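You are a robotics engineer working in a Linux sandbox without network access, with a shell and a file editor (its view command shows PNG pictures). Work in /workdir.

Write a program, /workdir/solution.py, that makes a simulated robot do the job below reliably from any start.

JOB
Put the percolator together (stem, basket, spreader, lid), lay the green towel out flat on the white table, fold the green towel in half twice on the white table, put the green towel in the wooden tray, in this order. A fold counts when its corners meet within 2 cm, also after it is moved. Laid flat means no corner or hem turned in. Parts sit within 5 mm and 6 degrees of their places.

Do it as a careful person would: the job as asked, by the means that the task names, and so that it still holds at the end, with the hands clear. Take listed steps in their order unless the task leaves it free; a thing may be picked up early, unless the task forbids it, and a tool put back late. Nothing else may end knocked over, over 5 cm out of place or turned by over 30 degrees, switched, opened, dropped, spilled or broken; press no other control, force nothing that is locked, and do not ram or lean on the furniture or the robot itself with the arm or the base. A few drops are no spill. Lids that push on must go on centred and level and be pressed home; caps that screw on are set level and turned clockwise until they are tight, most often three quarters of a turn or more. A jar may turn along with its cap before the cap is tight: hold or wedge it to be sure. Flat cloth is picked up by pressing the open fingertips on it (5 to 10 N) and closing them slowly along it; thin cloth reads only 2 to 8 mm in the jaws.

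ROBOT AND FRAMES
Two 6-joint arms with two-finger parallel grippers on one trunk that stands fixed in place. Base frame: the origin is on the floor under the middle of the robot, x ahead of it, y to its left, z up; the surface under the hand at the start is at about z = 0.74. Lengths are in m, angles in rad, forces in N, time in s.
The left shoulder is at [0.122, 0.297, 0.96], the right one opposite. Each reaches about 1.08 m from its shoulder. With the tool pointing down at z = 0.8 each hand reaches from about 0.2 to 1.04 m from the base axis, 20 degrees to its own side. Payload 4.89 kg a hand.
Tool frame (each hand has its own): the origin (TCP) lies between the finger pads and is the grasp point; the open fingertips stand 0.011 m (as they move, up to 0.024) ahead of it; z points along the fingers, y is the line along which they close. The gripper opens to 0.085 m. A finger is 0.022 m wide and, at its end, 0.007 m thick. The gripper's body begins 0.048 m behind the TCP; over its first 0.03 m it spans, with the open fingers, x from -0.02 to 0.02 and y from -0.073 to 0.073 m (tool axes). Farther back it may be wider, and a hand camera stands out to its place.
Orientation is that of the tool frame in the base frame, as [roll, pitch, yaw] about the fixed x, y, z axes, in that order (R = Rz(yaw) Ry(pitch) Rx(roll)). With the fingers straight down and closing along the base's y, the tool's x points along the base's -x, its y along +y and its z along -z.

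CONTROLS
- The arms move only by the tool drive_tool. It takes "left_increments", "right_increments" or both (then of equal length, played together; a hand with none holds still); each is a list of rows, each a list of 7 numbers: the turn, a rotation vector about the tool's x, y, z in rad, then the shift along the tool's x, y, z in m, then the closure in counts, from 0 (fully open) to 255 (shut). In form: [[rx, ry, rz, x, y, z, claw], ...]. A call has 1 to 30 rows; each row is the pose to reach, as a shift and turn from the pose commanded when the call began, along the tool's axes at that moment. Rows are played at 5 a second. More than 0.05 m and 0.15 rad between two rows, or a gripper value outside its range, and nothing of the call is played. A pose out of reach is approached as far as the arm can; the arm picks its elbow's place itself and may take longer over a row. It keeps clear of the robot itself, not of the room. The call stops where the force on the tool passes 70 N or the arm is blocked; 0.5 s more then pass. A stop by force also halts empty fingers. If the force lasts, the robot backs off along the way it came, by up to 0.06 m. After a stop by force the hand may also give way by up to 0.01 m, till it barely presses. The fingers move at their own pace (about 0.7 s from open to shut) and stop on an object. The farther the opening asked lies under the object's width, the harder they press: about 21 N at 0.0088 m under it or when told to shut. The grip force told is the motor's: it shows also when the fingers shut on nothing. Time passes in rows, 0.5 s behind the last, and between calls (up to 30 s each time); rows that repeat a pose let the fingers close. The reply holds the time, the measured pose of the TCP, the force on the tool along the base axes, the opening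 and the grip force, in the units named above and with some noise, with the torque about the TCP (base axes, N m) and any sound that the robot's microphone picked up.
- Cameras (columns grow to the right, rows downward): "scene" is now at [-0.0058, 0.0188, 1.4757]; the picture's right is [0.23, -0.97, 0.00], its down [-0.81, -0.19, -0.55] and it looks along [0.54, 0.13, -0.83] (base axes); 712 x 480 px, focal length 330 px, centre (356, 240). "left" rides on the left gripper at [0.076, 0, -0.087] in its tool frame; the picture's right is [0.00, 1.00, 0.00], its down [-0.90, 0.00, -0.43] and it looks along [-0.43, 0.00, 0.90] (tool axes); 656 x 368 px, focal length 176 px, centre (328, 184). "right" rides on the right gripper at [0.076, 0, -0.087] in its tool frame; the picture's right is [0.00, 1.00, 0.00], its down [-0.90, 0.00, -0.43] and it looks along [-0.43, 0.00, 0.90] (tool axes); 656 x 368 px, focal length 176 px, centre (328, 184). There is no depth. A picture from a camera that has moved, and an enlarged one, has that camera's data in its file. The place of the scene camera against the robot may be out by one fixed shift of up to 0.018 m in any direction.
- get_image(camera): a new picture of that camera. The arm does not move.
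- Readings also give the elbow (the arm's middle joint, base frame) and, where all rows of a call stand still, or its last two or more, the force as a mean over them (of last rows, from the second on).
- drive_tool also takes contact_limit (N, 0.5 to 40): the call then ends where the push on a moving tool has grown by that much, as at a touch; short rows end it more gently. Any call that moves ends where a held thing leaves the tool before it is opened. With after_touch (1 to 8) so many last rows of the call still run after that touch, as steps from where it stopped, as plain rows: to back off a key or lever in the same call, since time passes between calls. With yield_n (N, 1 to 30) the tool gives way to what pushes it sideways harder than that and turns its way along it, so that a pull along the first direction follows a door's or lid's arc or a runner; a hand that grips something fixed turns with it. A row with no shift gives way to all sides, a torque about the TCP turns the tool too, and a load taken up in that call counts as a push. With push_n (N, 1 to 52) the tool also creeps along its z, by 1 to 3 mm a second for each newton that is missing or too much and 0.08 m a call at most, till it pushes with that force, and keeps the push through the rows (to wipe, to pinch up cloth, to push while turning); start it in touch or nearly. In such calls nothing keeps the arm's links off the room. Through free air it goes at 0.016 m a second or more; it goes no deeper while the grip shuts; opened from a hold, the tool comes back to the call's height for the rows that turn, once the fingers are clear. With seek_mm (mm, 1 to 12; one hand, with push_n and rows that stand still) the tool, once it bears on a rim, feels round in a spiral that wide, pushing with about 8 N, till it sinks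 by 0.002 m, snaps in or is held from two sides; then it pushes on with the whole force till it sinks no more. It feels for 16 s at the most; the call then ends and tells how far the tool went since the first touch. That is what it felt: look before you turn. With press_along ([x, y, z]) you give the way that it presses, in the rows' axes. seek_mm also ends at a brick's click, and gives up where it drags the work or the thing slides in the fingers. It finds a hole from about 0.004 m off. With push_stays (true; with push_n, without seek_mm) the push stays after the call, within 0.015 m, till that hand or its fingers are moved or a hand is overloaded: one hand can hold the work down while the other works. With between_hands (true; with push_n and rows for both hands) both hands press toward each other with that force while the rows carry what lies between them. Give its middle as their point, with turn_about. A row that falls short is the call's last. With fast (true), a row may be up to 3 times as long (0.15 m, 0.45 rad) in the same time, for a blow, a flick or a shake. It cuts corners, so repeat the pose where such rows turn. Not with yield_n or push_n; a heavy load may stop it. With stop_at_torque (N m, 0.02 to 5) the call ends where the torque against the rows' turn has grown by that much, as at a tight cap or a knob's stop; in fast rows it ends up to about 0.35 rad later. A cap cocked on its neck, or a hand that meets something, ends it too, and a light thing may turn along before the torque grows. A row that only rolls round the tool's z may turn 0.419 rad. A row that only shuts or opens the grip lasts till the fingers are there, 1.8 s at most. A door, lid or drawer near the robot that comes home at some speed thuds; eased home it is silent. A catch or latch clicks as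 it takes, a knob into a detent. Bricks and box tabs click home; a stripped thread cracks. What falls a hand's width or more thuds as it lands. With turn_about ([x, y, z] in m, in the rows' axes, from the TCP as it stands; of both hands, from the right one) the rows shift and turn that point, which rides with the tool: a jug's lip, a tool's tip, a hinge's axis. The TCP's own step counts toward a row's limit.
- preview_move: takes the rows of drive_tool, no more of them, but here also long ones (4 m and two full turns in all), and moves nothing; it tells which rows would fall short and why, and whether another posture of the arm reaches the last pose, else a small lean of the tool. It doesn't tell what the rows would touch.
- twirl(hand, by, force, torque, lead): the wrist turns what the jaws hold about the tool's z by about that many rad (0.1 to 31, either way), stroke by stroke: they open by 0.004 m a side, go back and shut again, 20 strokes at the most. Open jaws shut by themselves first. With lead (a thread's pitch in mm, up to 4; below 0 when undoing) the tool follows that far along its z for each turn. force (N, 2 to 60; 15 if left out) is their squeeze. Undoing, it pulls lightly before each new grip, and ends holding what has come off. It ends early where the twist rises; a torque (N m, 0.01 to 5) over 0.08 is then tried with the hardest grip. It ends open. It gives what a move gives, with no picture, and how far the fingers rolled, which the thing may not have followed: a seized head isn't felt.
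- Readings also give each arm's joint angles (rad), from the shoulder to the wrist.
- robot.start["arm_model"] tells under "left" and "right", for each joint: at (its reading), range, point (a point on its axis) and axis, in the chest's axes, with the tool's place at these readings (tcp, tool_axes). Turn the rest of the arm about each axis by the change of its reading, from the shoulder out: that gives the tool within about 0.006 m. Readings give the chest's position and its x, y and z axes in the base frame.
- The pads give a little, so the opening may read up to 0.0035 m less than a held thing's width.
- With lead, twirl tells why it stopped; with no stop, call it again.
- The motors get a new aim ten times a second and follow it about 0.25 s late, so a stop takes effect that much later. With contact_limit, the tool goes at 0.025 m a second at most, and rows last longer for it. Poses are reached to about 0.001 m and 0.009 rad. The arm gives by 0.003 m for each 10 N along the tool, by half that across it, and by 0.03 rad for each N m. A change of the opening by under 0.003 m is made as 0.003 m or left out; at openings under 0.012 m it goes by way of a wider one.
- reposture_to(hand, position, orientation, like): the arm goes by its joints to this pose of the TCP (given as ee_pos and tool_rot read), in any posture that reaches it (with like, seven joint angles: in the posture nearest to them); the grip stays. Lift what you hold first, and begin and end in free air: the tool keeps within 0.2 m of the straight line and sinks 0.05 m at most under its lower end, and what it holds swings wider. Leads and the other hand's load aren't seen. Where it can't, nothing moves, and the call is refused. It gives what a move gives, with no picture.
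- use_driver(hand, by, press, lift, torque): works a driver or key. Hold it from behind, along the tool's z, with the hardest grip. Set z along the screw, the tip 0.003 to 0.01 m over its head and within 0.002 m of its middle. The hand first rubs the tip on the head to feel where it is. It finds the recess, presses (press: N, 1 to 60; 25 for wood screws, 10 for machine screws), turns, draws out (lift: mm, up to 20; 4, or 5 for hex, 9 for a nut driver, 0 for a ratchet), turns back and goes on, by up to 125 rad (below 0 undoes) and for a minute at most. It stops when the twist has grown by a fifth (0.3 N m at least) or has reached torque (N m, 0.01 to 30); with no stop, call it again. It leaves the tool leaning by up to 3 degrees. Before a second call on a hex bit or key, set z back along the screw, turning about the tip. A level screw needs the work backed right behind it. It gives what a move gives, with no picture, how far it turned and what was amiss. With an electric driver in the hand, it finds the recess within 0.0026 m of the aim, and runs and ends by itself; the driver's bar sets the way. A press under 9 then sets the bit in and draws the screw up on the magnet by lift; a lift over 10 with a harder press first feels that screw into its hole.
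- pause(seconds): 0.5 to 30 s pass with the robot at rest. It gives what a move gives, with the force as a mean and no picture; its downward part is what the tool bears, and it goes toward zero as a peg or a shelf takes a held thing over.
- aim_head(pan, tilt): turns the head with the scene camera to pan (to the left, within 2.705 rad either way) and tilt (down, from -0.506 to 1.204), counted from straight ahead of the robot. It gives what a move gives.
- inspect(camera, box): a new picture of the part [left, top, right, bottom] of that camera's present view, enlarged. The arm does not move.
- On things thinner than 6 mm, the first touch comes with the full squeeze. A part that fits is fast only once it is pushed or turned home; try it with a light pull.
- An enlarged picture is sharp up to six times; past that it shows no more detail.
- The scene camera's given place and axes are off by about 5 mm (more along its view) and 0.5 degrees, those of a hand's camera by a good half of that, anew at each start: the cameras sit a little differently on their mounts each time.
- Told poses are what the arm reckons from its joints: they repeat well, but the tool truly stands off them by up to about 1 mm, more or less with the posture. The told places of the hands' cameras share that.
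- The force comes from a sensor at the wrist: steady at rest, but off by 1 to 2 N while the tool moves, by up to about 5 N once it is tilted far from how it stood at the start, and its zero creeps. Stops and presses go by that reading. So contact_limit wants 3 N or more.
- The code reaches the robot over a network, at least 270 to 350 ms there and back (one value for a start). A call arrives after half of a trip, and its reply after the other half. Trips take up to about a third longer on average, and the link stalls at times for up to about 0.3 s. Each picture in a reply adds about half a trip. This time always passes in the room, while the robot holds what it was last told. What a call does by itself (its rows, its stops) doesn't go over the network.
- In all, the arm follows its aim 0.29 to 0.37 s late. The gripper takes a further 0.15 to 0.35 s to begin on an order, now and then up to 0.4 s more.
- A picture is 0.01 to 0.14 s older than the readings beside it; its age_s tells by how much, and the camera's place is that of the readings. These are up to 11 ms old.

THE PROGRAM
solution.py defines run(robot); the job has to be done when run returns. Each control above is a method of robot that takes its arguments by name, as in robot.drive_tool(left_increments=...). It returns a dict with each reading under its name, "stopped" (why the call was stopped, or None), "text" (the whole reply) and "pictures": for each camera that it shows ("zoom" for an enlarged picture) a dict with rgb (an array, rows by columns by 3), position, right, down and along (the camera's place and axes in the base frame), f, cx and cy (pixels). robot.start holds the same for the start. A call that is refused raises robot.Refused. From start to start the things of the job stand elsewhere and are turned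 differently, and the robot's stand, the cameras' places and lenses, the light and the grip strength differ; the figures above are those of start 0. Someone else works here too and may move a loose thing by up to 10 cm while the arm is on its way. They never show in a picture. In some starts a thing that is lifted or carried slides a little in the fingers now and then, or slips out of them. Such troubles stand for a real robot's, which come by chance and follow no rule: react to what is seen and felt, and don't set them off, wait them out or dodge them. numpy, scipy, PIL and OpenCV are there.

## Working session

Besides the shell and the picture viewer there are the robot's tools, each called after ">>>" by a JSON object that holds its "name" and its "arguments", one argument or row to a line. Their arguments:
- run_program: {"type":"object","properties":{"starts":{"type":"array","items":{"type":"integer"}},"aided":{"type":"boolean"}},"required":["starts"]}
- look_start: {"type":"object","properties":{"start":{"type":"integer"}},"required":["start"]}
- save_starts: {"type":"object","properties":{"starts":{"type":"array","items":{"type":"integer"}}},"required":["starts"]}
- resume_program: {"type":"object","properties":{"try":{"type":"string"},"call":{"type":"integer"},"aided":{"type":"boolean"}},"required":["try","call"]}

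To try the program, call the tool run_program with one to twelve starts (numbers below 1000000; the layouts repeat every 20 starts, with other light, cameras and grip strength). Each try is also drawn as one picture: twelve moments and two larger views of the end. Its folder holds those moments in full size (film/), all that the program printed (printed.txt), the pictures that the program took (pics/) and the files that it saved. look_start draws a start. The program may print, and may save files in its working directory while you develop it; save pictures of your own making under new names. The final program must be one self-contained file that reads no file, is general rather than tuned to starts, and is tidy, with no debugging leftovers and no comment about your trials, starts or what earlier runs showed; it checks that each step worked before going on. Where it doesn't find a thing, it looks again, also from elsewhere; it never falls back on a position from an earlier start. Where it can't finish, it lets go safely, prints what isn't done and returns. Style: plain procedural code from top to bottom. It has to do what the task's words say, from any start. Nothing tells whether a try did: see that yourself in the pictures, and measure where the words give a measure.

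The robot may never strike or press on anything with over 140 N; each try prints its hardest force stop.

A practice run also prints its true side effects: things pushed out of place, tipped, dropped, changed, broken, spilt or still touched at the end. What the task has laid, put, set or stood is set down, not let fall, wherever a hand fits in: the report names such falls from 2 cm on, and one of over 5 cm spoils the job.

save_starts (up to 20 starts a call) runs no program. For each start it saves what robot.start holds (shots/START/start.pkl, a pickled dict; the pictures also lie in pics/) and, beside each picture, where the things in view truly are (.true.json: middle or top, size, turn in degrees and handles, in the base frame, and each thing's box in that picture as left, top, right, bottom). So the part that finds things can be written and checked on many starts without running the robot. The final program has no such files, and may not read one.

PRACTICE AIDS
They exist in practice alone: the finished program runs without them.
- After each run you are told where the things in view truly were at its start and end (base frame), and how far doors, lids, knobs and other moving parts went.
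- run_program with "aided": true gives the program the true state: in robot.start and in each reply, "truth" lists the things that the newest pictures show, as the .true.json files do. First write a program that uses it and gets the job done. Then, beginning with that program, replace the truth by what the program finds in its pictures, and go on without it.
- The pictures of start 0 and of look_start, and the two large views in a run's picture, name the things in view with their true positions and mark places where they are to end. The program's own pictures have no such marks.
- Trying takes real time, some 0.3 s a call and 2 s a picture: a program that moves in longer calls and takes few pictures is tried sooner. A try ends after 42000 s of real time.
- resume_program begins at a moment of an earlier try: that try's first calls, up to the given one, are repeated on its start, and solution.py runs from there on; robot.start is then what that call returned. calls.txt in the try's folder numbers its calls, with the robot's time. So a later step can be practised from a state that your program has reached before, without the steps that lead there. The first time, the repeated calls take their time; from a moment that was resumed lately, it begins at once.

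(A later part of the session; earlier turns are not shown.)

```bash
cd /workdir && ls src dev && wc -l src/* dev/*.py && cat src/a_motion.py
```

```text
dev:
base.py
build.py
cloth.py
debug.py
dims.py
env.py
layouts.py
mont.py
parts.py
survey.py
t1.py
t10.py
t11.py
t12.py
t13.py
t14.py
t15.py
t16.py
t17.py
t18.py
t19.py
t2.py
t20.py
t3.py
t4.py
t5.py
t6.py
t7.py
t8.py
t9.py
test_corners.py
test_parts.py
test_survey.py
util.py

src:
a_motion.py
b_seeing.py
c_percolator.py
z_run.py
  221 src/a_motion.py
  239 src/b_seeing.py
  271 src/c_percolator.py
    5 src/z_run.py
  220 dev/base.py
   11 dev/build.py
   75 dev/cloth.py
   44 dev/debug.py
   36 dev/dims.py
   17 dev/env.py
   17 dev/layouts.py
   15 dev/mont.py
   91 dev/parts.py
   93 dev/survey.py
   33 dev/t1.py
   34 dev/t10.py
   32 dev/t11.py
   19 dev/t12.py
   27 dev/t13.py
   14 dev/t14.py
   22 dev/t15.py
   28 dev/t16.py
   10 dev/t17.py
   47 dev/t18.py
   11 dev/t19.py
   28 dev/t2.py
   15 dev/t20.py
   24 dev/t3.py
   20 dev/t4.py
   20 dev/t5.py
   25 dev/t6.py
   17 dev/t7.py
   22 dev/t8.py
   36 dev/t9.py
   26 dev/test_corners.py
   38 dev/test_parts.py
   28 dev/test_survey.py
   30 dev/util.py
 1961 total
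"""Puts the percolator together, lays the green towel flat, folds it twice and puts it in the tray.

A hand's pose is [x, y, z, yaw, lean x, lean y]: at yaw 0 the jaws close along y and the camera stands
on the robot's side; the lean is the way and the angle that the fingertips swing from straight down.
"""
import math

import cv2
import numpy as np
from scipy.optimize import least_squares
from scipy.signal import fftconvolve
from scipy.spatial.transform import Rotation as Rot

HANDS = ('left', 'right')
SIDE = {'left': 1, 'right': -1}
TABLE = 0.74
FLIP = np.diag([-1.0, 1.0, -1.0])
UP = np.array([0.0, 0.0, 1.0])
QUARTER = math.pi / 2

S = {}  # the robot, its last readings, the poses last asked for, and what has been found


class Unfinished(Exception):
    """A step could not be done."""


# ---------------------------------------------------------------- geometry

def unit(v):
    return np.asarray(v, float) / max(np.linalg.norm(v), 1e-9)


def wrap(a):
    return (a + np.pi) % (2 * np.pi) - np.pi


def heading(a):
    return np.array([math.cos(a), math.sin(a)])


def bearing(v):
    return math.atan2(v[1], v[0])


def perp(v):
    return np.array([-v[1], v[0]])


def apart(a, b):
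    return float(np.linalg.norm(np.asarray(a) - b))


def pose(xy, z, yaw=0.0, lean=(0.0, 0.0)):
    return np.array([xy[0], xy[1], z, yaw, lean[0], lean[1]], float)


def axes(q):
    return (Rot.from_rotvec([q[5], -q[4], 0]) * Rot.from_euler('z', q[3])).as_matrix() @ FLIP


def pose_of(position, R, near_yaw):
    sideways = np.hypot(R[0, 2], R[1, 2])
    lean = R[:2, 2] * math.atan2(sideways, -R[2, 2]) / max(sideways, 1e-9)
    level = Rot.from_rotvec([-lean[1], lean[0], 0]).as_matrix() @ R @ FLIP
    return np.array([*position, near_yaw + wrap(bearing(level[:, 0]) - near_yaw), *lean])


def shifted(q, d):
    return q + np.pad(np.asarray(d, float), (0, 6 - len(d)))


def at_height(q, z):
    return shifted(q, [0, 0, z - q[2]])


def inset(box, xy):
    """How far points lie inside a rectangle; below zero outside it."""
    u = heading(box['turn'])
    d = np.asarray(xy) - box['at']
    return np.minimum(box['size'][0] / 2 - np.abs(d @ u), box['size'][1] / 2 - np.abs(d @ perp(u)))


# ---------------------------------------------------------------- the arms' bodies

def arm_points(hand, q):
    """The arm's base, the forearm's end, the wrist's two bends, and the bearing of the arm's plane."""
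    base = np.array([0.06, 0.42 * SIDE[hand], 0.96])
    z = axes(q)[:, 2]
    wrist = q[:3] - 0.242 * z
    d = wrist - base
    swing = bearing(d) + SIDE[hand] * math.asin(min(1, 0.1333 / np.hypot(d[0], d[1])))
    n = np.append(perp(heading(swing)), 0)
    bend = wrist - 0.0997 * unit(np.cross(z, n))
    return base, bend + SIDE[hand] * 0.1333 * n, bend, wrist, swing


def body(hand, q):
    """The arm at this pose as a set of balls: their centres and radii."""
    base, end, bend, wrist, swing = arm_points(hand, q)
    n, d, far = np.append(perp(heading(swing)), 0), unit(end - base), apart(end, base)
    along = (far ** 2 + 0.425 ** 2 - 0.392 ** 2) / (2 * far)
    up = np.cross(d, n)
    elbow = base + along * d + math.sqrt(max(0.425 ** 2 - along ** 2, 0)) * up * np.sign(up[2])
    inner, p, (x, y, z) = -SIDE[hand] * n, q[:3], axes(q).T
    links = [(base + 0.138 * inner, elbow + 0.138 * inner, 0.062), (elbow + 0.138 * inner, elbow, 0.062),
             (elbow, end, 0.045), (end - 0.02 * inner, bend, 0.045), (bend, wrist, 0.045),
             (wrist - 0.02 * z, p - 0.09 * z, 0.045), (p - 0.06 * z - 0.045 * y, p - 0.06 * z + 0.045 * y, 0.028),
             (p - 0.04 * z, p + 0.01 * z, 0.016), (p - 0.11 * z, p - 0.09 * z + 0.08 * x, 0.02)]
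    t = np.linspace(0, 1, 12)[:, None]
    return np.concatenate([a + t * (b - a) for a, b, _ in links]), np.repeat([r for _, _, r in links], len(t))


def room(hand, q):
    """The least of the arm's margins at this pose: to the walls, to its own base, and to its joints' ends."""
    base, end, _, wrist, swing = arm_points(hand, q)
    centres, radii = body(hand, q)
    u = heading(S['table']['turn'])
    along_edges = (centres[:, :2] - S['table']['at']) @ np.array([u, perp(u)]).T
    walls = (S['table']['size'] / 2 + 0.015 - along_edges - radii[:, None]).min()
    near = apart(wrist[:2], base[:2]) - np.interp(q[2], [0.8, 0.95], [0.275, 0.225])
    return min(walls, near, 0.82 - apart(end, base), 0.2 * (3.05 - abs(q[3] - swing)))


def within_reach(hand, q):
    """The nearest pose at the same height that leaves the arm room."""
    for r in np.arange(0, 0.4, 0.015):
        q_best = max((shifted(q, r * heading(a)) for a in np.arange(8 if r else 1) * np.pi / 4), key=lambda p: room(hand, p))
        if room(hand, q_best) >= 0.02:
            break
    return q_best


# ---------------------------------------------------------------- moving

def measured(hand):
    r = S['last']
    R = Rot.from_euler('xyz', r[hand + '_tool_rot']).as_matrix()
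    return pose_of(r[hand + '_ee_pos'], R, -SIDE[hand] * r[hand + '_joint angles'][0])


def here(hand):
    return S['asked'][hand].copy()


def opening(hand):
    return S['last'][hand + '_gripper_width']


def fingertips(width):
    """How far the fingertips stand ahead of the TCP at this opening."""
    return math.sqrt(0.0572 ** 2 - (width / 2 - 0.005) ** 2) - 0.0327


def rows_for(q0, path):
    R0 = axes(q0)
    return [[*map(float, Rot.from_matrix(R0.T @ axes(q)).as_rotvec()), *map(float, R0.T @ (q[:3] - q0[:3])),
             float(np.clip(255 * (1 - width / 0.0853), 0, 255))] for q, width in path]


def play(paths, **options):
    """Plays a list of (pose, opening) for each hand given. True if they all arrived."""
    n = max(len(path) for path in paths.values())
    paths = {h: path + path[-1:] * (n - len(path)) for h, path in paths.items()}
    for i in range(0, n, 30):
        part = {h: path[i:i + 30] for h, path in paths.items()}
        S['last'] = S['robot'].drive_tool(**{h + '_increments': rows_for(here(h), part[h]) for h in part}, **options)
        arrived = not S['last']['stopped']
        for h in part:
            q, S['width'][h] = part[h][-1][0].copy(), part[h][-1][1]
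            m = measured(h)
            off, turned = apart(m[:3], q[:3]), np.abs(m[3:] - q[3:]).max()
            arrived = arrived and (off < 0.01 or 'push_n' in options) and turned < 0.06
            if S['last']['stopped'] or 'push_n' in options or off > 0.002:
                q[:3] = m[:3]
            if turned > 0.02:
                q[3:] = m[3:]
            S['asked'][h] = q
        if not arrived:
            dbg('  stopped:', (S['last']['stopped'] or 'short ' + S['last']['text'][-150:].replace('\n', ' / '))[:110])
            return False
    return True


def move(goals, width=None, step=0.045, turn=0.13, hold=0, **options):
    """Moves each hand given through its pose or poses, all hands in step. True if they arrived."""
    goals = {h: np.atleast_2d(g) for h, g in goals.items()}
    now, paths = {h: here(h) for h in goals}, {h: [] for h in goals}
    for k in range(max(len(g) for g in goals.values())):
        way = {h: g[min(k, len(g) - 1)] - now[h] for h, g in goals.items()}
        n = max(1, *(math.ceil(max(np.linalg.norm(d[:3]) / step, np.linalg.norm(d[3:]) / turn) - 1e-6) for d in way.values()))
        for h in goals:
            paths[h] += [(now[h] + way[h] * j / n, S['width'][h] if width is None else width) for j in range(1, n + 1)]
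            now[h] = now[h] + way[h]
    return play({h: path + path[-1:] * hold for h, path in paths.items()}, **options)


def travel(hand, q, over, **options):
    """Goes to a pose by way of this height at least."""
    q0 = here(hand)
    return move({hand: [at_height(q0, max(q0[2], over)), at_height(q, max(q[2], over)), q]}, **options)


def set_jaws(hand, width):
    move({hand: here(hand)}, width=width, hold=1)


def park(hand):
    travel(hand, within_reach(hand, pose((0.42, 0.45 * SIDE[hand]), 1.05, -SIDE[hand] * QUARTER / 2)), 1.0, width=0.085)


def begin(robot):
    S.update(robot=robot, last=robot.start, lens={}, mount={h: np.zeros(6) for h in HANDS})
    S['asked'] = {h: measured(h) for h in HANDS}
    S['width'] = {h: opening(h) for h in HANDS}
    for h in HANDS:
        pic, q = robot.start['pictures'][h], measured(h)
        R = axes(q)
        S['lens'][h] = dict(pic, position=R.T @ (pic['position'] - q[:3]), **{k: R.T @ pic[k] for k in ('right', 'down', 'along')})
```

```bash
cd /workdir && cat src/b_seeing.py
```

```text
# ---------------------------------------------------------------- pictures

def project(pic, points):
    d = np.asarray(points, float) - pic['position']
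    depth = np.maximum(d @ pic['along'], 0.01)
    return np.stack([pic['cx'] + pic['f'] * (d @ pic['right']) / depth, pic['cy'] + pic['f'] * (d @ pic['down']) / depth], -1)


def remounted(pic, mount):
    """The picture with its camera shifted and turned by a correction given in the camera's own axes."""
    A = np.array([pic['right'], pic['down'], pic['along']]).T
    right, down, along = (A @ Rot.from_rotvec(mount[3:]).as_matrix()).T
    return dict(pic, position=pic['position'] + A @ mount[:3], right=right, down=down, along=along)


def picture(hand, centre=None, radius=0.0):
    """A picture from a hand's camera: whole, or enlarged to what lies within radius of a point."""
    if centre is None:
        pic = S['robot'].get_image(camera=hand)['pictures'][hand]
    else:
        q, lens = measured(hand), S['lens'][hand]
        R, size = axes(q), np.array(lens['rgb'].shape[1::-1], float)
        camera = dict(lens, position=q[:3] + R @ lens['position'], **{k: R @ lens[k] for k in ('right', 'down', 'along')})
        uv = project(camera, [centre + radius * np.append(heading(a), 0) for a in np.arange(12) * np.pi / 6])
        low, high = np.clip([uv.min(0), uv.max(0)], 0, size)
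        half = size / 2 * np.clip(((high - low) / size).max(), 1 / 5, 0.99)
        middle = np.clip((low + high) / 2, half, size - half)
        pic = S['robot'].inspect(camera=hand, box=[int(v) for v in (*(middle - half), *(middle + half))])['pictures']['zoom']
    pic = remounted(dict(pic, position=np.asarray(pic['position'])), S['mount'][hand])
    dbg_picture(pic)
    return pic


def camera_over(hand, xy, z, yaw):
    """The pose that puts the hand's camera over a point, or as near to that as the arm has room for."""
    return within_reach(hand, pose(np.asarray(xy) + 0.076 * heading(yaw), z, yaw))


def sample(image, uv):
    uv = np.asarray(uv - 0.5, np.float32)
    return cv2.remap(image, uv[..., 0], uv[..., 1], cv2.INTER_LINEAR)


def open_view(pic, uv):
    """Which of these points lie in the picture and clear of the hand's own open fingers."""
    h, w = pic['rgb'].shape[:2]
    side, down = np.abs(uv[..., 0] - pic['cx']) / pic['f'], (uv[..., 1] - pic['cy']) / pic['f']
    hand = (down > 0.1) & (side < 0.55 + 1.25 * (down - 0.1)) & ((side > 0.27) | (down > 0.53))
    return (uv[..., 0] > 1) & (uv[..., 0] < w - 1) & (uv[..., 1] > 1) & (uv[..., 1] < h - 1) & ~hand


def plan_view(pic, middle, size, cell, z, turn=0.0):
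    """A picture laid onto a level plane, rows along heading(turn): its colours, what of it is seen, and each cell's place."""
    a, b = [(np.arange(n) - (n - 1) / 2) * cell for n in np.round(np.array(size) / cell).astype(int)]
    xy = middle + a[:, None, None] * heading(turn) + b[None, :, None] * perp(heading(turn))
    uv = np.clip(project(pic, np.dstack([xy, np.full(xy.shape[:2], z)])), -9, 9999)
    blur = max(0.4, 0.4 * pic['f'] * cell / (pic['position'][2] - z))
    return sample(cv2.GaussianBlur(pic['rgb'].astype(np.float32), (0, 0), blur), uv), open_view(pic, uv), xy


def mosaic(pics, middle, size, cell, z):
    """Maps of a level plane, mostly from the camera that looks most straight down: 'edges' (complex numbers that
    turn twice as fast as the edge does), 'tint' (greener than red, beside the table) and 'holes' (dark spots)."""
    maps, total = {'edges': 0, 'tint': 0, 'holes': 0}, 0.02
    for pic in pics:
        rgb, seen, xy = plan_view(pic, middle, size, cell, z)
        if not seen.any():
            continue
        tone = np.log(rgb + 40)
        slope = (cv2.Sobel(tone, cv2.CV_32F, 0, 1) + 1j * cv2.Sobel(tone, cv2.CV_32F, 1, 0)) / 8
        slant = np.linalg.norm(xy - pic['position'][:2], axis=2) / (pic['position'][2] - z)
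        weight = cv2.erode(seen.astype(np.uint8), np.ones((5, 5))) / (1 + slant ** 2) ** 3
        hue, grey = tone[..., 1] - tone[..., 0], cv2.blur(tone.mean(2), (3, 3))
        maps['edges'] += weight * (slope * slope).sum(2) / ((np.abs(slope) ** 2).sum(2) + 0.02 ** 2)
        maps['tint'] += weight * (hue - np.median(hue[seen]))
        maps['holes'] += weight * (cv2.morphologyEx(grey, cv2.MORPH_CLOSE, np.ones((7, 7))) - grey)
        total += weight
    return {'xy': xy, 'cell': cell, **{k: m / total for k, m in maps.items()}}


# ---------------------------------------------------------------- finding shapes by their edges
# A shape is its edges' points and tangents in its own frame. Its place is
# [x, y, z of its base, slope of its axis toward x, toward y, turn about the axis].

def circles(*rings):
    """The shape made of level circles, each given as (radius, height)."""
    points, tangents = [], []
    for radius, height in rings:
        a = np.linspace(0, 2 * np.pi, int(16 + 1600 * radius), endpoint=False)
        points.append(np.stack([radius * np.cos(a), radius * np.sin(a), height + 0 * a], 1))
        tangents.append(np.stack([-np.sin(a), np.cos(a), 0 * a], 1))
    return np.concatenate(points), np.concatenate(tangents)


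def rectangle(size, height=0.0):
    """The shape made of a level rectangle's sides, without their ends."""
    t, (x, y) = np.linspace(-0.45, 0.45, 60)[:, None], np.eye(3)[:2]
    sides = [(s * a * (a[:2] @ size) / 2 + t * b * (b[:2] @ size) + height * UP, b + 0 * t) for a, b in ((x, y), (y, x)) for s in (1, -1)]
    return tuple(np.concatenate(part) for part in zip(*sides))


def axes_at(place):
    z = unit([place[3], place[4], 1.0])
    x = unit(np.cross([0, 1, 0], z))
    return np.array([x, np.cross(z, x), z]).T @ Rot.from_euler('z', place[5]).as_matrix()


def shape_scores(maps, shape, turn=0.0):
    """For every cell of a mosaic, how well the shape centred there lies on the edges."""
    points, tangents = [(part[:, :2] @ [1, 1j]) * np.exp(1j * turn) for part in shape]
    cells = np.round(np.array([points.real, points.imag]) / maps['cell']).astype(int)
    n = np.abs(cells).max(1) + 3
    kernel = np.zeros(2 * n + 1, complex)
    np.add.at(kernel, tuple(cells + n[:, None]), -tangents.conj() ** 2 / len(points))
    kernel = cv2.GaussianBlur(kernel.real, (0, 0), 0.7) + 1j * cv2.GaussianBlur(kernel.imag, (0, 0), 0.7)
    return fftconvolve(maps['edges'], kernel[::-1, ::-1], 'same').real


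def find_rectangle(maps, size, turns, filled=None):
    """The best place and turn for a rectangle of this size, by its edges and by what fills it."""
    best, xy = {'score': -1.0}, maps['xy']
    for turn in turns:
        score = shape_scores(maps, rectangle(size), turn)
        if filled is not None:
            area = inset({'at': xy.mean((0, 1)), 'turn': turn, 'size': size}, xy) > 0
            score = (score + fftconvolve(filled, area / area.sum(), 'same')) / 2
        if score.max() > best['score']:
            best = {'score': score.max(), 'at': xy.reshape(-1, 2)[score.argmax()], 'turn': turn, 'size': np.array(size)}
    return best


def outline(pic, shape, place):
    """Where a shape's points lie in a picture, and the edges' normals there."""
    uv, ahead = [project(pic, place[:3] + points @ axes_at(place).T) for points in (shape[0], shape[0] + 1e-4 * shape[1])]
    return uv, (ahead - uv)[:, ::-1] * [1, -1] / np.linalg.norm(ahead - uv, axis=1, keepdims=True)


def nearest_edges(slopes, uv, normals, reach):
    """The edge nearest to each point along its normal, and whether there is one within reach pixels."""
    t = np.arange(-reach - 1, reach + 1.01, 0.5)
    gx, gy = [sample(g, uv[:, None] + t[None, :, None] * normals[:, None]) for g in slopes]
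    nx, ny = normals[:, 0, None, None], normals[:, 1, None, None]
    across, along = np.linalg.norm(gx * nx + gy * ny, axis=2), np.linalg.norm(gy * nx - gx * ny, axis=2)
    a, b, c = across[:, :-2], across[:, 1:-1], across[:, 2:]
    peak = (b >= a) & (b > c) & (b > 0.01) & (along[:, 1:-1] < 0.5 * b)
    i, k = np.arange(len(uv)), (peak * np.minimum(b, 0.06) * np.exp(-(t[1:-1] / (reach + 1)) ** 2)).argmax(1)
    a, b, c = a[i, k], b[i, k], c[i, k]
    return uv + (t[k + 1] + 0.25 * (c - a) / np.maximum(2 * b - a - c, 1e-6))[:, None] * normals, peak[i, k]


def fit_shape(shape, pic, slopes, place, slack):
    """Lays a shape onto the edges next to it. slack tells how far each number of its place may be out.
    Gives the place and the share of the shape's points that lie on an edge."""
    spread = np.diag(np.pad(slack, (0, 6 - len(slack))))[np.flatnonzero(slack)]
    change = np.zeros(len(spread))
    for reach in (5, 3, 2, 2):
        uv, normals = outline(pic, shape, place + change @ spread)
        edges, found = nearest_edges(slopes, uv, normals, reach)

        def misses(x):
            gaps = ((outline(pic, shape, place + x @ spread)[0] - edges) * normals).sum(1)
            return np.concatenate([gaps[found], 0.5 * x])
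        best = least_squares(misses, change, loss='cauchy', f_scale=0.3 * reach, max_nfev=12)
        change = best.x
    return place + change @ spread, (np.abs(best.fun[:-len(change)]) < 0.8).sum() / len(uv)


def find_shape(shape, pic, guesses, span, slack):
    """Searches a picture for a shape within span (level, upright) of some guesses at its place, and fits it."""
    tone = np.log(cv2.GaussianBlur(pic['rgb'].astype(np.float32), (0, 0), 0.9) + 40)
    gx, gy = slopes = [cv2.Sobel(tone, cv2.CV_32F, dx, 1 - dx, scale=1 / 8) for dx in (1, 0)]
    strength = (gx * gx + gy * gy).sum(2) + 0.02 ** 2
    field = cv2.GaussianBlur(np.dstack([(gx * gx - gy * gy).sum(2) / strength, 2 * (gx * gy).sum(2) / strength]), (0, 0), 1.2)
    step = 3 * apart(pic['position'], guesses[0][:3] + shape[0].mean(0)) / pic['f']
    level, upright = [np.arange(-(s // d), s // d + 1) * d for s, d in zip(span, (step, 2.5 * step))]
    shifts = np.stack(np.meshgrid(level, level, upright), -1).reshape(-1, 3)
    starts = []
    for guess in guesses:
        nx, ny = outline(pic, shape, guess)[1].T
        points = guess[:3] + shape[0] @ axes_at(guess).T
        scores = np.concatenate([(sample(field, project(pic, points + part[:, None])) * np.stack([nx * nx - ny * ny, 2 * nx * ny], 1)).sum((1, 2))
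                                 for part in np.array_split(shifts, len(shifts) // 4000 + 1)])
        starts += [(scores[k], shifted(guess, shifts[k])) for k in np.argsort(scores)[-2:]]
    starts = sorted(starts, key=lambda s: -s[0])[:5]
    return max((fit_shape(shape, pic, slopes, start, slack) for _, start in starts), key=lambda fit: fit[1])


def calibrate(hand, shape, place, radius, views):
    """Finds how the hand's camera truly sits, from views of a level shape of known height. Gives the shape's place."""
    seen = []
    for offset, z, yaw in views:
        move({hand: camera_over(hand, place[:2] + offset, z, yaw)}, width=0.085)
        pic = picture(hand, place[:3] + shape[0].mean(0), radius)
        found, share = find_shape(shape, pic, [place], (0.014, 0.015), [0.01, 0.01, 0.01, 0.02, 0.02, 0.03])
        dbg('  view', found - place, share)
        if share > 0.45:
            seen.append((pic, *outline(pic, shape, found)))
    if len(seen) < len(views) - 1:
        return None
    spread = np.diag([0.01, 0.01, 0, 0, 0, 0.03] + [0.003] * 3 + [0.006] * 3)[[0, 1, *range(5, 12)]]

    def misses(x):
        change = x @ spread
        gaps = [((outline(remounted(pic, change[6:]), shape, place + change[:6])[0] - uv) * normals).sum(1) for pic, uv, normals in seen]
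        return np.concatenate([*(g * 2 / math.sqrt(len(g)) for g in gaps), 0.7 * x])
    best = least_squares(misses, np.zeros(len(spread)))
    miss = math.sqrt((best.fun[:-len(spread)] ** 2).sum() / len(seen)) / 2
    dbg('calibrated', hand, best.x @ spread, miss)
    if miss > 2:
        return None
    S['mount'][hand] = S['mount'][hand] + (best.x @ spread)[6:]
    return place + (best.x @ spread)[:6]


# ---------------------------------------------------------------- the table, the draining board and the tray

TABLE_SIZE, BOARD_SIZE, TRAY_SIZE = (0.8, 1.25), (0.35, 0.25), (0.3, 0.225)
BOARD, TRAY_RIM = TABLE + 0.009, TABLE + 0.028
ANY_TURN = np.radians(np.arange(-90, 90, 3))


def survey():
    """Finds the table, the draining board and the tray from high above."""
    pics = []
    for x in (0.47, 0.62, 0.36):
        move({h: [at_height(here(h), max(here(h)[2], 1.1)), pose((x, y), 1.2)] for h, y in zip(HANDS, (0.35, -0.2))}, width=0.085)
        pics += [picture(h) for h in HANDS]
        maps = mosaic(pics, np.array([0.7, 0.1]), (1.4, 2.0), 0.005, TABLE)
        S['table'] = find_rectangle(maps, TABLE_SIZE, np.radians(np.arange(-8, 8.1)))
        maps = mosaic(pics, S['table']['at'], TABLE_SIZE, 0.004, BOARD)
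        S['board'] = find_rectangle(maps, BOARD_SIZE, ANY_TURN, maps['tint'] > 0.04)
        maps = mosaic(pics, S['table']['at'], TABLE_SIZE, 0.004, TRAY_RIM)
        S['tray'] = find_rectangle(maps, TRAY_SIZE, ANY_TURN, maps['tint'] < -0.1)
        dbg('survey', *[(k, S[k]['score'], S[k]['at'], S[k]['turn']) for k in ('table', 'board', 'tray')])
        if S['table']['score'] > 0.25 and S['board']['score'] > 0.45 and S['tray']['score'] > 0.6:
            return
    raise Unfinished('the table, the draining board and the tray were not all found')
```

```bash
cd /workdir && cat src/c_percolator.py src/z_run.py dev/debug.py dev/env.py dev/build.py
```

```text
# ---------------------------------------------------------------- the percolator
# rings: the circular edges. top: the height of the rod, tube, hub or knob that the part is held by; thick: its
# diameter; deep: how far the fingers reach down it; lean: how far they may lean; seat: its base over the pot's.

PARTS = {
    'pot': {'rings': [(0.0508, 0.13), (0.047, 0.13)], 'top': 0.13},
    'stem': {'rings': [(0.0451, 0.0024)], 'top': 0.124, 'thick': 0.007, 'deep': 0.03, 'lean': 0.55, 'seat': 0.004},
    'basket': {'rings': [(0.0409, 0.04), (0.0379, 0.04), (0.0074, 0.04), (0.0044, 0.04)],
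               'top': 0.04, 'thick': 0.015, 'deep': 0.018, 'lean': 0.35, 'seat': 0.066},
    'spreader': {'rings': [(0.0427, 0.0027), (0.0085, 0.016), (0.0042, 0.016)],
                 'top': 0.016, 'thick': 0.017, 'deep': 0.0105, 'lean': 0.25, 'seat': 0.106},
    'lid': {'rings': [(0.0517, 0.008), (0.0125, 0.0314)], 'top': 0.037, 'thick': 0.026, 'deep': 0.014, 'lean': 0.35, 'seat': 0.123},
}
ORDER = ('stem', 'basket', 'spreader', 'lid')
ROD_RINGS = [(0.009, 0.0616), (0.0035, 0.123), (0.0025, 0.124)]
LOOSE = [0.01, 0.01, 0.01, 0.1, 0.1]
OVER_POT = 0.95


def shape_of(name):
    return circles(*PARTS[name]['rings'])


def point_on(place, height):
    return place[:3] + height * axes_at(place)[:, 2]


def seat_of(name, raised=0.0):
    return np.array([*point_on(S['pot'], PARTS[name]['seat'] + raised), *S['pot'][3:]])


def tipped(place, pivot, turn):
    """A place turned about a point by a rotation vector."""
    R = Rot.from_rotvec(turn).as_matrix()
    z = R @ axes_at(place)[:, 2]
    return np.array([*(pivot + R @ (place[:3] - pivot)), z[0] / z[2], z[1] / z[2], 0])


def carried(place, q0, q1):
    """Where a held part goes as the hand goes from one pose to another."""
    return shifted(tipped(place, q0[:3], Rot.from_matrix(axes(q1) @ axes(q0).T).as_rotvec()), q1[:3] - q0[:3])


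def carrying_to(q, place, goal):
    """The pose that brings a part, held at pose q, from its place to another."""
    a, b = axes_at(place)[:, 2], axes_at(goal)[:, 2]
    R = Rot.from_rotvec(unit(np.cross(a, b)) * math.acos(min(1, a @ b))).as_matrix()
    return pose_of(goal[:3] + R @ (q[:3] - place[:3]), R @ axes(q), q[3])


def part_scores(name, pics, middle, size):
    """For every cell round a point, how much it looks like this part standing there."""
    rings = PARTS[name]['rings']
    score = shape_scores(mosaic(pics, middle, size, 0.002, BOARD + rings[0][1]), circles(rings[0]))
    maps = mosaic(pics, middle, size, 0.002, BOARD + (0.016 if name == 'stem' else rings[-1][1]))
    hole, knob = [cv2.dilate(np.clip(m, 0, 1), np.ones((5, 5))) for m in (maps['holes'] / 0.4, -maps['tint'] / 0.25)]
    mark = {'pot': score, 'stem': 1 - np.maximum(hole, knob), 'basket': hole, 'spreader': hole, 'lid': knob}[name]
    return score * (0.6 + 0.6 * mark) * (inset(S['table'], maps['xy']) > 0), maps['xy']


def overview(names, wide=False):
    """Looks over the draining board, or more widely round it, and notes these parts' rough places."""
    pics, middle, scores = [], S['board']['at'], {}
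    for offset in ((-0.1, -0.09), (-0.1, 0.08), (0.12, 0.08), (0.12, -0.09)) + wide * ((0.3, 0.0), (0.2, -0.27), (-0.05, -0.27)):
        travel('left', camera_over('left', middle + offset, 1.08, -QUARTER), 1.08)
        pics.append(picture('left', np.append(middle + offset - [0, 0.02], BOARD), 0.18))
    for name in names:
        scores[name], xy = part_scores(name, pics, middle, (1.0, 1.0) if wide else (0.7, 0.6))
    free = np.ones(xy.shape[:2]) if 'pot' in names else np.linalg.norm(xy - S['pot'][:2], axis=2) > 0.06
    while scores:
        name = max(scores, key=lambda n: (scores[n] * free).max())
        score = scores.pop(name) * free
        S[name] = np.array([*xy.reshape(-1, 2)[score.argmax()], BOARD, 0, 0, 0])
        free = free * (np.linalg.norm(xy - S[name][:2], axis=2) > 0.06)
        dbg('  overview', name, S[name][:2], score.max())


def look_aslant(point, radius, side):
    """A picture of a point from above and a little from the robot's side (-1) or the far side (1)."""
    z = max(S['over'], point[2] + 0.06)
    travel('left', camera_over('left', point[:2] + [0.38 * side * (z + 0.087 - point[2]), 0], z, -QUARTER), z)
    return picture('left', point, radius)


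def locate(name, guess, rise=0.005):
    """The exact place of a part that stands near a guess, once two views agree on it; else None."""
    (radius, height), last = PARTS[name]['rings'][0], None
    for tries, side in enumerate((1, -1, 0.7, -0.7)):
        centre = point_on(guess, height)
        guesses = [guess] + [tipped(guess, centre, 0.17 * np.append(heading(k * QUARTER), 0)) for k in range(4)]
        place, share = find_shape(shape_of(name), look_aslant(centre, radius + 0.035, side), guesses, (0.022, rise), LOOSE)
        dbg_part('  seen', name, place, share)
        if share < 0.45:
            if tries and last is None:
                break
        elif last is not None and apart(point_on(place, height), point_on(last, height)) < 0.003 and apart(place[3:], last[3:]) < 0.06:
            return (place + last) / 2
        else:
            guess = last = place
    return None


def find_part(name, others=()):
    """Finds a part where it last was, or else anywhere near the draining board."""
    for tries in range(3):
        if tries:
            overview([name, *others], wide=tries > 1)
        place = locate(name, S[name])
        if place is not None:
            if np.hypot(*place[3:5]) < 0.035:
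                place = np.array([*point_on(place, PARTS[name]['rings'][0][1])[:2], place[2], 0, 0, 0])
            S[name] = place
            return
    raise Unfinished(f'the {name} was not found standing on the table')


def seated(name):
    """How far beside the pot's axis a part sits, if it does sit on its seat; else None."""
    rings = ROD_RINGS if name == 'stem' else PARTS[name]['rings']
    for side in (1, -1):
        pic = look_aslant(point_on(S['pot'], 0.125), 0.07, side * 0.7)
        pot, pot_share = find_shape(shape_of('pot'), pic, [S['pot']], (0.004, 0), [0.01, 0.01])
        place, share = find_shape(circles(*rings), pic, [seat_of(name)], (0.004, 0.003), [0.003] * 2 + ([0.0005] if name == 'stem' else [0.003, 0.03, 0.03]))
        offset = place[:3] - seat_of(name)[:3] - (pot - S['pot'])[:3] * (name != 'lid')
        dbg_part('  seated', name, place, share)
        dbg('    offset', offset, 'pot', pot[:2] - S['pot'][:2], pot_share)
        if share > 0.4 and (name == 'lid' or pot_share > 0.45) and np.linalg.norm(offset) < 0.004 and apart(place[3:5], S['pot'][3:5]) < 0.07:
            return offset * [1, 1, 0]
    return None


def grip_pose(name, place, yaw, lean):
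    """The pose that holds a part by its top, the jaws closing square to its axis and leaning about that line."""
    part = PARTS[name]
    R = axes_at(place) @ axes(pose((0, 0), 0, yaw)) @ Rot.from_euler('y', lean).as_matrix()
    deep = part['deep'] - 0.011 * abs(math.sin(lean))
    return pose_of(point_on(place, part['top'] - deep / 2) + (deep / 2 - fingertips(part['thick'])) * R[:, 2], R, yaw)


def choose_grip(name):
    """The most upright grip on a part that leaves the arm room and keeps the hand off the pot."""
    def cost(yaw, lean):
        q = grip_pose(name, S[name], yaw, lean)
        centres, radii = body('left', q)
        over = centres[:, 2] - point_on(S['pot'], 0.13)[2]
        beside = np.linalg.norm(centres[:, :2] - S['pot'][:2], axis=1) - 0.06
        off_pot = (np.hypot(np.maximum(over, 0), np.maximum(beside, 0)) - radii).min()
        crowded = max(0, 0.025 - off_pot) * (apart(S[name][:2], S['pot'][:2]) > 0.04)
        return 40 * max(0, 0.022 - room('left', q)) + 20 * crowded + abs(lean) + 0.03 * abs(yaw + QUARTER)
    leans = np.linspace(-1, 1, 11) * PARTS[name]['lean']
    yaw, lean = min(((yaw, lean) for yaw in np.radians(np.arange(-135, 181, 15)) for lean in leans), key=lambda g: cost(*g))
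    dbg('  grip', name, yaw, lean, cost(yaw, lean), room('left', grip_pose(name, S[name], yaw, lean)))
    return grip_pose(name, S[name], yaw, lean)


def holds(name):
    return abs(opening('left') - PARTS[name]['thick']) < 0.005


def let_go(name, up=UP):
    set_jaws('left', PARTS[name]['thick'] + 0.014)
    move({'left': shifted(here('left'), (PARTS[name]['deep'] + 0.025) * up)}, step=0.02)
    S['over'] = OVER_POT
    move({'left': at_height(here('left'), max(here('left')[2], OVER_POT))}, width=0.085)


def pick_up(name):
    """Takes hold of a part and lifts it a little. Gives its place in the hand, or None."""
    part, place, grip = PARTS[name], S[name], choose_grip(name)
    up = axes_at(place)[:, 2] if name == 'basket' else UP
    travel('left', shifted(grip, (part['deep'] + 0.02) * up), OVER_POT + 0.01, step=0.035)
    radius, height = part['rings'][0]
    again, share = find_shape(shape_of(name), picture('left', point_on(place, height), radius + 0.015), [place], (0.005, 0), [0.01, 0.01])
    dbg_part('  before the grip', name, again, share)
    if share > 0.3 and apart(again[:2], place[:2]) < 0.003:
        set_jaws('left', part['thick'] + 0.02)
        if move({'left': grip}, step=0.005, contact_limit=5) or apart(here('left')[:3], grip[:3]) < 0.003:
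            set_jaws('left', 0)
            q = measured('left')
            if holds(name) and move({'left': shifted(here('left'), 0.02 * up)}, step=0.01) and holds(name):
                S['over'] = max(OVER_POT, point_on(S['pot'], 0.16)[2] + q[2] - place[2])
                return carried(place, q, measured('left'))
    let_go(name, up)
    return None


def put_in(name, held, offset):
    """Brings the held part over the pot, looks at both, and lowers it onto its seat.
    Gives whether it got there, and where the part now is."""
    part, q = PARTS[name], measured('left')
    hover = PARTS['pot']['top'] + 0.025 - part['seat']
    for tries in range(6):
        travel('left', carrying_to(q, held, shifted(seat_of(name, hover), offset)), S['over'], step=0.03)
        held, q = carried(held, q, measured('left')), measured('left')
        if not holds(name):
            break
        pic = picture('left', (point_on(held, part['rings'][0][1]) + point_on(S['pot'], 0.13)) / 2, 0.075)
        pivot, hinge = point_on(held, part['top'] - part['deep'] / 2), axes(q)[:, 1]
        seen, share = find_shape(shape_of(name), pic, [tipped(held, pivot, a * hinge) for a in np.arange(-3, 4) * 0.1], (0.008, 0.008), LOOSE)
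        pot, pot_share = find_shape(shape_of('pot'), pic, [S['pot']], (0.004, 0), [0.01, 0.01])
        dbg('  in hand #%d' % S['n'], seen - held, share, 'pot', pot[:2] - S['pot'][:2], pot_share)
        if share < 0.3:
            break
        held, slid = seen, apart(seen[:3], held[:3]) > 0.004 or apart(seen[3:], held[3:]) > 0.06
        if pot_share < 0.2 or apart(pot[:2], S['pot'][:2]) > 0.002:
            find_part('pot')
            continue
        if slid:
            continue
        feel = 0.0012 * np.append(heading(2.4 * tries), 0) * (tries > 1)
        aims = [carrying_to(q, held, shifted(seat_of(name, raised), offset + feel)) + here('left') - q for raised in (hover - 0.017, hover - 0.037, 0.005, -0.006)]
        move({'left': aims[0]}, step=0.01)
        if name in ('spreader', 'lid') or (move({'left': aims[1]}, step=0.002, contact_limit=3) and move({'left': aims[2]}, step=0.005, contact_limit=3)):
            move({'left': aims[3]}, step=0.002, contact_limit=4)
        held, q = carried(held, q, measured('left')), measured('left')
        dbg('  lowered to', held[:3] - seat_of(name)[:3], S['last']['left_force'])
        if held[2] - seat_of(name)[2] < 0.003:
            return True, held
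    return False, held


def put_back(name, held):
    """Sets a held part down where it was taken from."""
    goal = carrying_to(measured('left'), held, S[name])
    travel('left', shifted(goal, 0.03 * UP), S['over'], step=0.03)
    move({'left': shifted(goal, -0.005 * UP)}, step=0.003, contact_limit=4)


def fit_in(name, offset):
    """Puts one part on its seat, and gives how far beside the pot's axis it then sits."""
    later = ORDER[ORDER.index(name) + 1:]
    crooked = None
    for _ in range(6):
        if crooked is None:
            find_part(name, later)
        else:
            S[name], crooked = crooked, None
        held = pick_up(name)
        if held is None:
            continue
        home, held = put_in(name, held, offset)
        if not home and holds(name):
            put_back(name, held)
        let_go(name)
        find_part('pot') if not home else None
        sits = seated(name)
        if sits is not None:
            return sits
        if home and name != 'stem':
            crooked = locate(name, seat_of(name, 0.02), rise=0.025)
    raise Unfinished(f'the {name} is not on its seat')


def assemble():
    S['over'] = OVER_POT
    views = [((0.04, 0.0), 0.95, -QUARTER), ((-0.07, 0.0), 0.96, 0), ((0.0, -0.11), 1.06, 0), ((0.0, -0.07), 0.96, QUARTER),
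             ((0.08, 0.0), 1.02, 2 * QUARTER), ((0.0, 0.09), 1.0, 2 * QUARTER)]
    for tries in range(3):
        overview(['pot', *ORDER], wide=tries > 0)
        S['pot'][2] = BOARD if inset(S['board'], S['pot'][:2]) > 0 else TABLE
        pot = calibrate('left', shape_of('pot'), S['pot'], 0.075, views)
        if pot is not None:
            break
    else:
        raise Unfinished('the pot was not found')
    S['pot'], offset = pot * [1, 1, 1, 0, 0, 0], np.zeros(3)
    for name in ORDER:
        offset = fit_in(name, offset * (name != 'lid'))
        dbg('DONE', name)


def run(robot):
    begin(robot)
    survey()
    park('right')
    assemble()

import pickle, time, traceback
np.set_printoptions(precision=4, suppress=True, linewidth=200, legacy='1.25')
_T0 = time.time()
NAMES = {'pot': 'percolator pot', 'stem': 'pump stem', 'basket': 'coffee basket', 'spreader': 'spreader disc', 'lid': 'percolator lid'}
def _fmt(a):
    if isinstance(a, (float, np.floating)): return '%.3f' % a
    if isinstance(a, (tuple, list)): return '(' + ' '.join(_fmt(x) for x in a) + ')'
    return str(a)
def dbg(*a):
    with open('log.txt', 'a') as f:
        f.write('%3d %4.0f ' % (S.get('calls', 0), S['last'].get('clock', 0)) + ' '.join(_fmt(x) for x in a) + '\n')
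def truth():
    return S.get('truth', {})
def dbg_picture(pic):
    S['n'] = S.get('n', 0) + 1
    pickle.dump({'pic': pic, 'truth': truth(), 'asked': dict(S['asked']), 'call': S.get('calls', 0), 'S': {k: S[k] for k in ('table', 'board', 'tray', 'mount', 'pot') if k in S}}, open('shot%03d.pkl' % S['n'], 'wb'))
def dbg_part(tag, name, place, share):
    t = truth().get(NAMES[name])
    e = ''
    if t:
        e = 'err %s tilt %.1f/%d' % (np.round(1000 * (point_on(place, PARTS[name]['top'] / 2) - t['centre'] + ([0.0105, 0, 0] if name == 'pot' else 0)), 1), math.degrees(math.atan(np.hypot(*place[3:5]))), t['tilt'])
    dbg(tag, name, '#%d' % S['n'], place[:5], share, e)
class _Spy:
    def __init__(self, robot):
        self._r = robot; self.start = robot.start; self.Refused = robot.Refused
    def __getattr__(self, k):
        f = getattr(self._r, k)
        def g(**kw):
            r = f(**kw)
            S['calls'] = S.get('calls', 0) + 1
            t = r.get('truth')
            if t and r.get('pictures'):
                S['truth'] = {o['name']: o for o in (t['things'] if isinstance(t, dict) else t)}
            return r
        return g
_run = run
def run(robot):
    try:
        _run(_Spy(robot))
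    except Exception:
        dbg(traceback.format_exc())
        print(traceback.format_exc()[-400:])
    dbg('real time %.0f' % (time.time() - _T0))
import sys, glob; sys.path.insert(0, '/workdir/dev')
for _f in sorted(glob.glob('/workdir/src/[a-y]_*.py')): exec(compile(open(_f).read(), _f, 'exec'))
def run(r): pass
exec(open('/workdir/dev/debug.py').read())
def dbg(*a): print(*[_fmt(x) for x in a])
from util import save
def shot(f, use=True):
    d = pickle.load(open(f, 'rb')); p = d['pic']
    for k in ('position', 'right', 'down', 'along'): p[k] = np.array(p[k])
    if use: S.update(d.get('S', {})); S['truth'] = d.get('truth', {})
    return p
def overlay(pic, shape, place, size=300):
    uv=project(pic, place[:3]+shape[0]@axes_at(place).T); c=(uv.min(0)+uv.max(0))/2; R=(uv.max(0)-uv.min(0)).max()*0.65; s=size/(2*R)
    M=np.array([[s,0,size/2-s*(c[0]-0.5)],[0,s,size/2-s*(c[1]-0.5)]])
    im=cv2.warpAffine(pic['rgb'],M,(size,size),flags=cv2.INTER_CUBIC)
    for q in (uv-c)*s+size/2: cv2.circle(im,(int(round(q[0]*8)),int(round(q[1]*8))),6,(255,0,0),-1,cv2.LINE_AA,3)
    return im
"""build.py dev|final [run file]"""
import sys, glob, re
files = sorted(glob.glob('/workdir/src/[a-y]_*.py')) + [sys.argv[2] if len(sys.argv) > 2 else '/workdir/src/z_run.py']
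s = ''.join(open(f).read() for f in files)
if sys.argv[1] == 'dev':
    s += open('/workdir/dev/debug.py').read()
else:
    s = ''.join(l for l in s.splitlines(True) if not re.match(r'\s*dbg(_\w+)?\(', l))
compile(s, 'solution.py', 'exec')
open('/workdir/solution.py', 'w').write(s)
print(len(s.splitlines()), 'lines')
```

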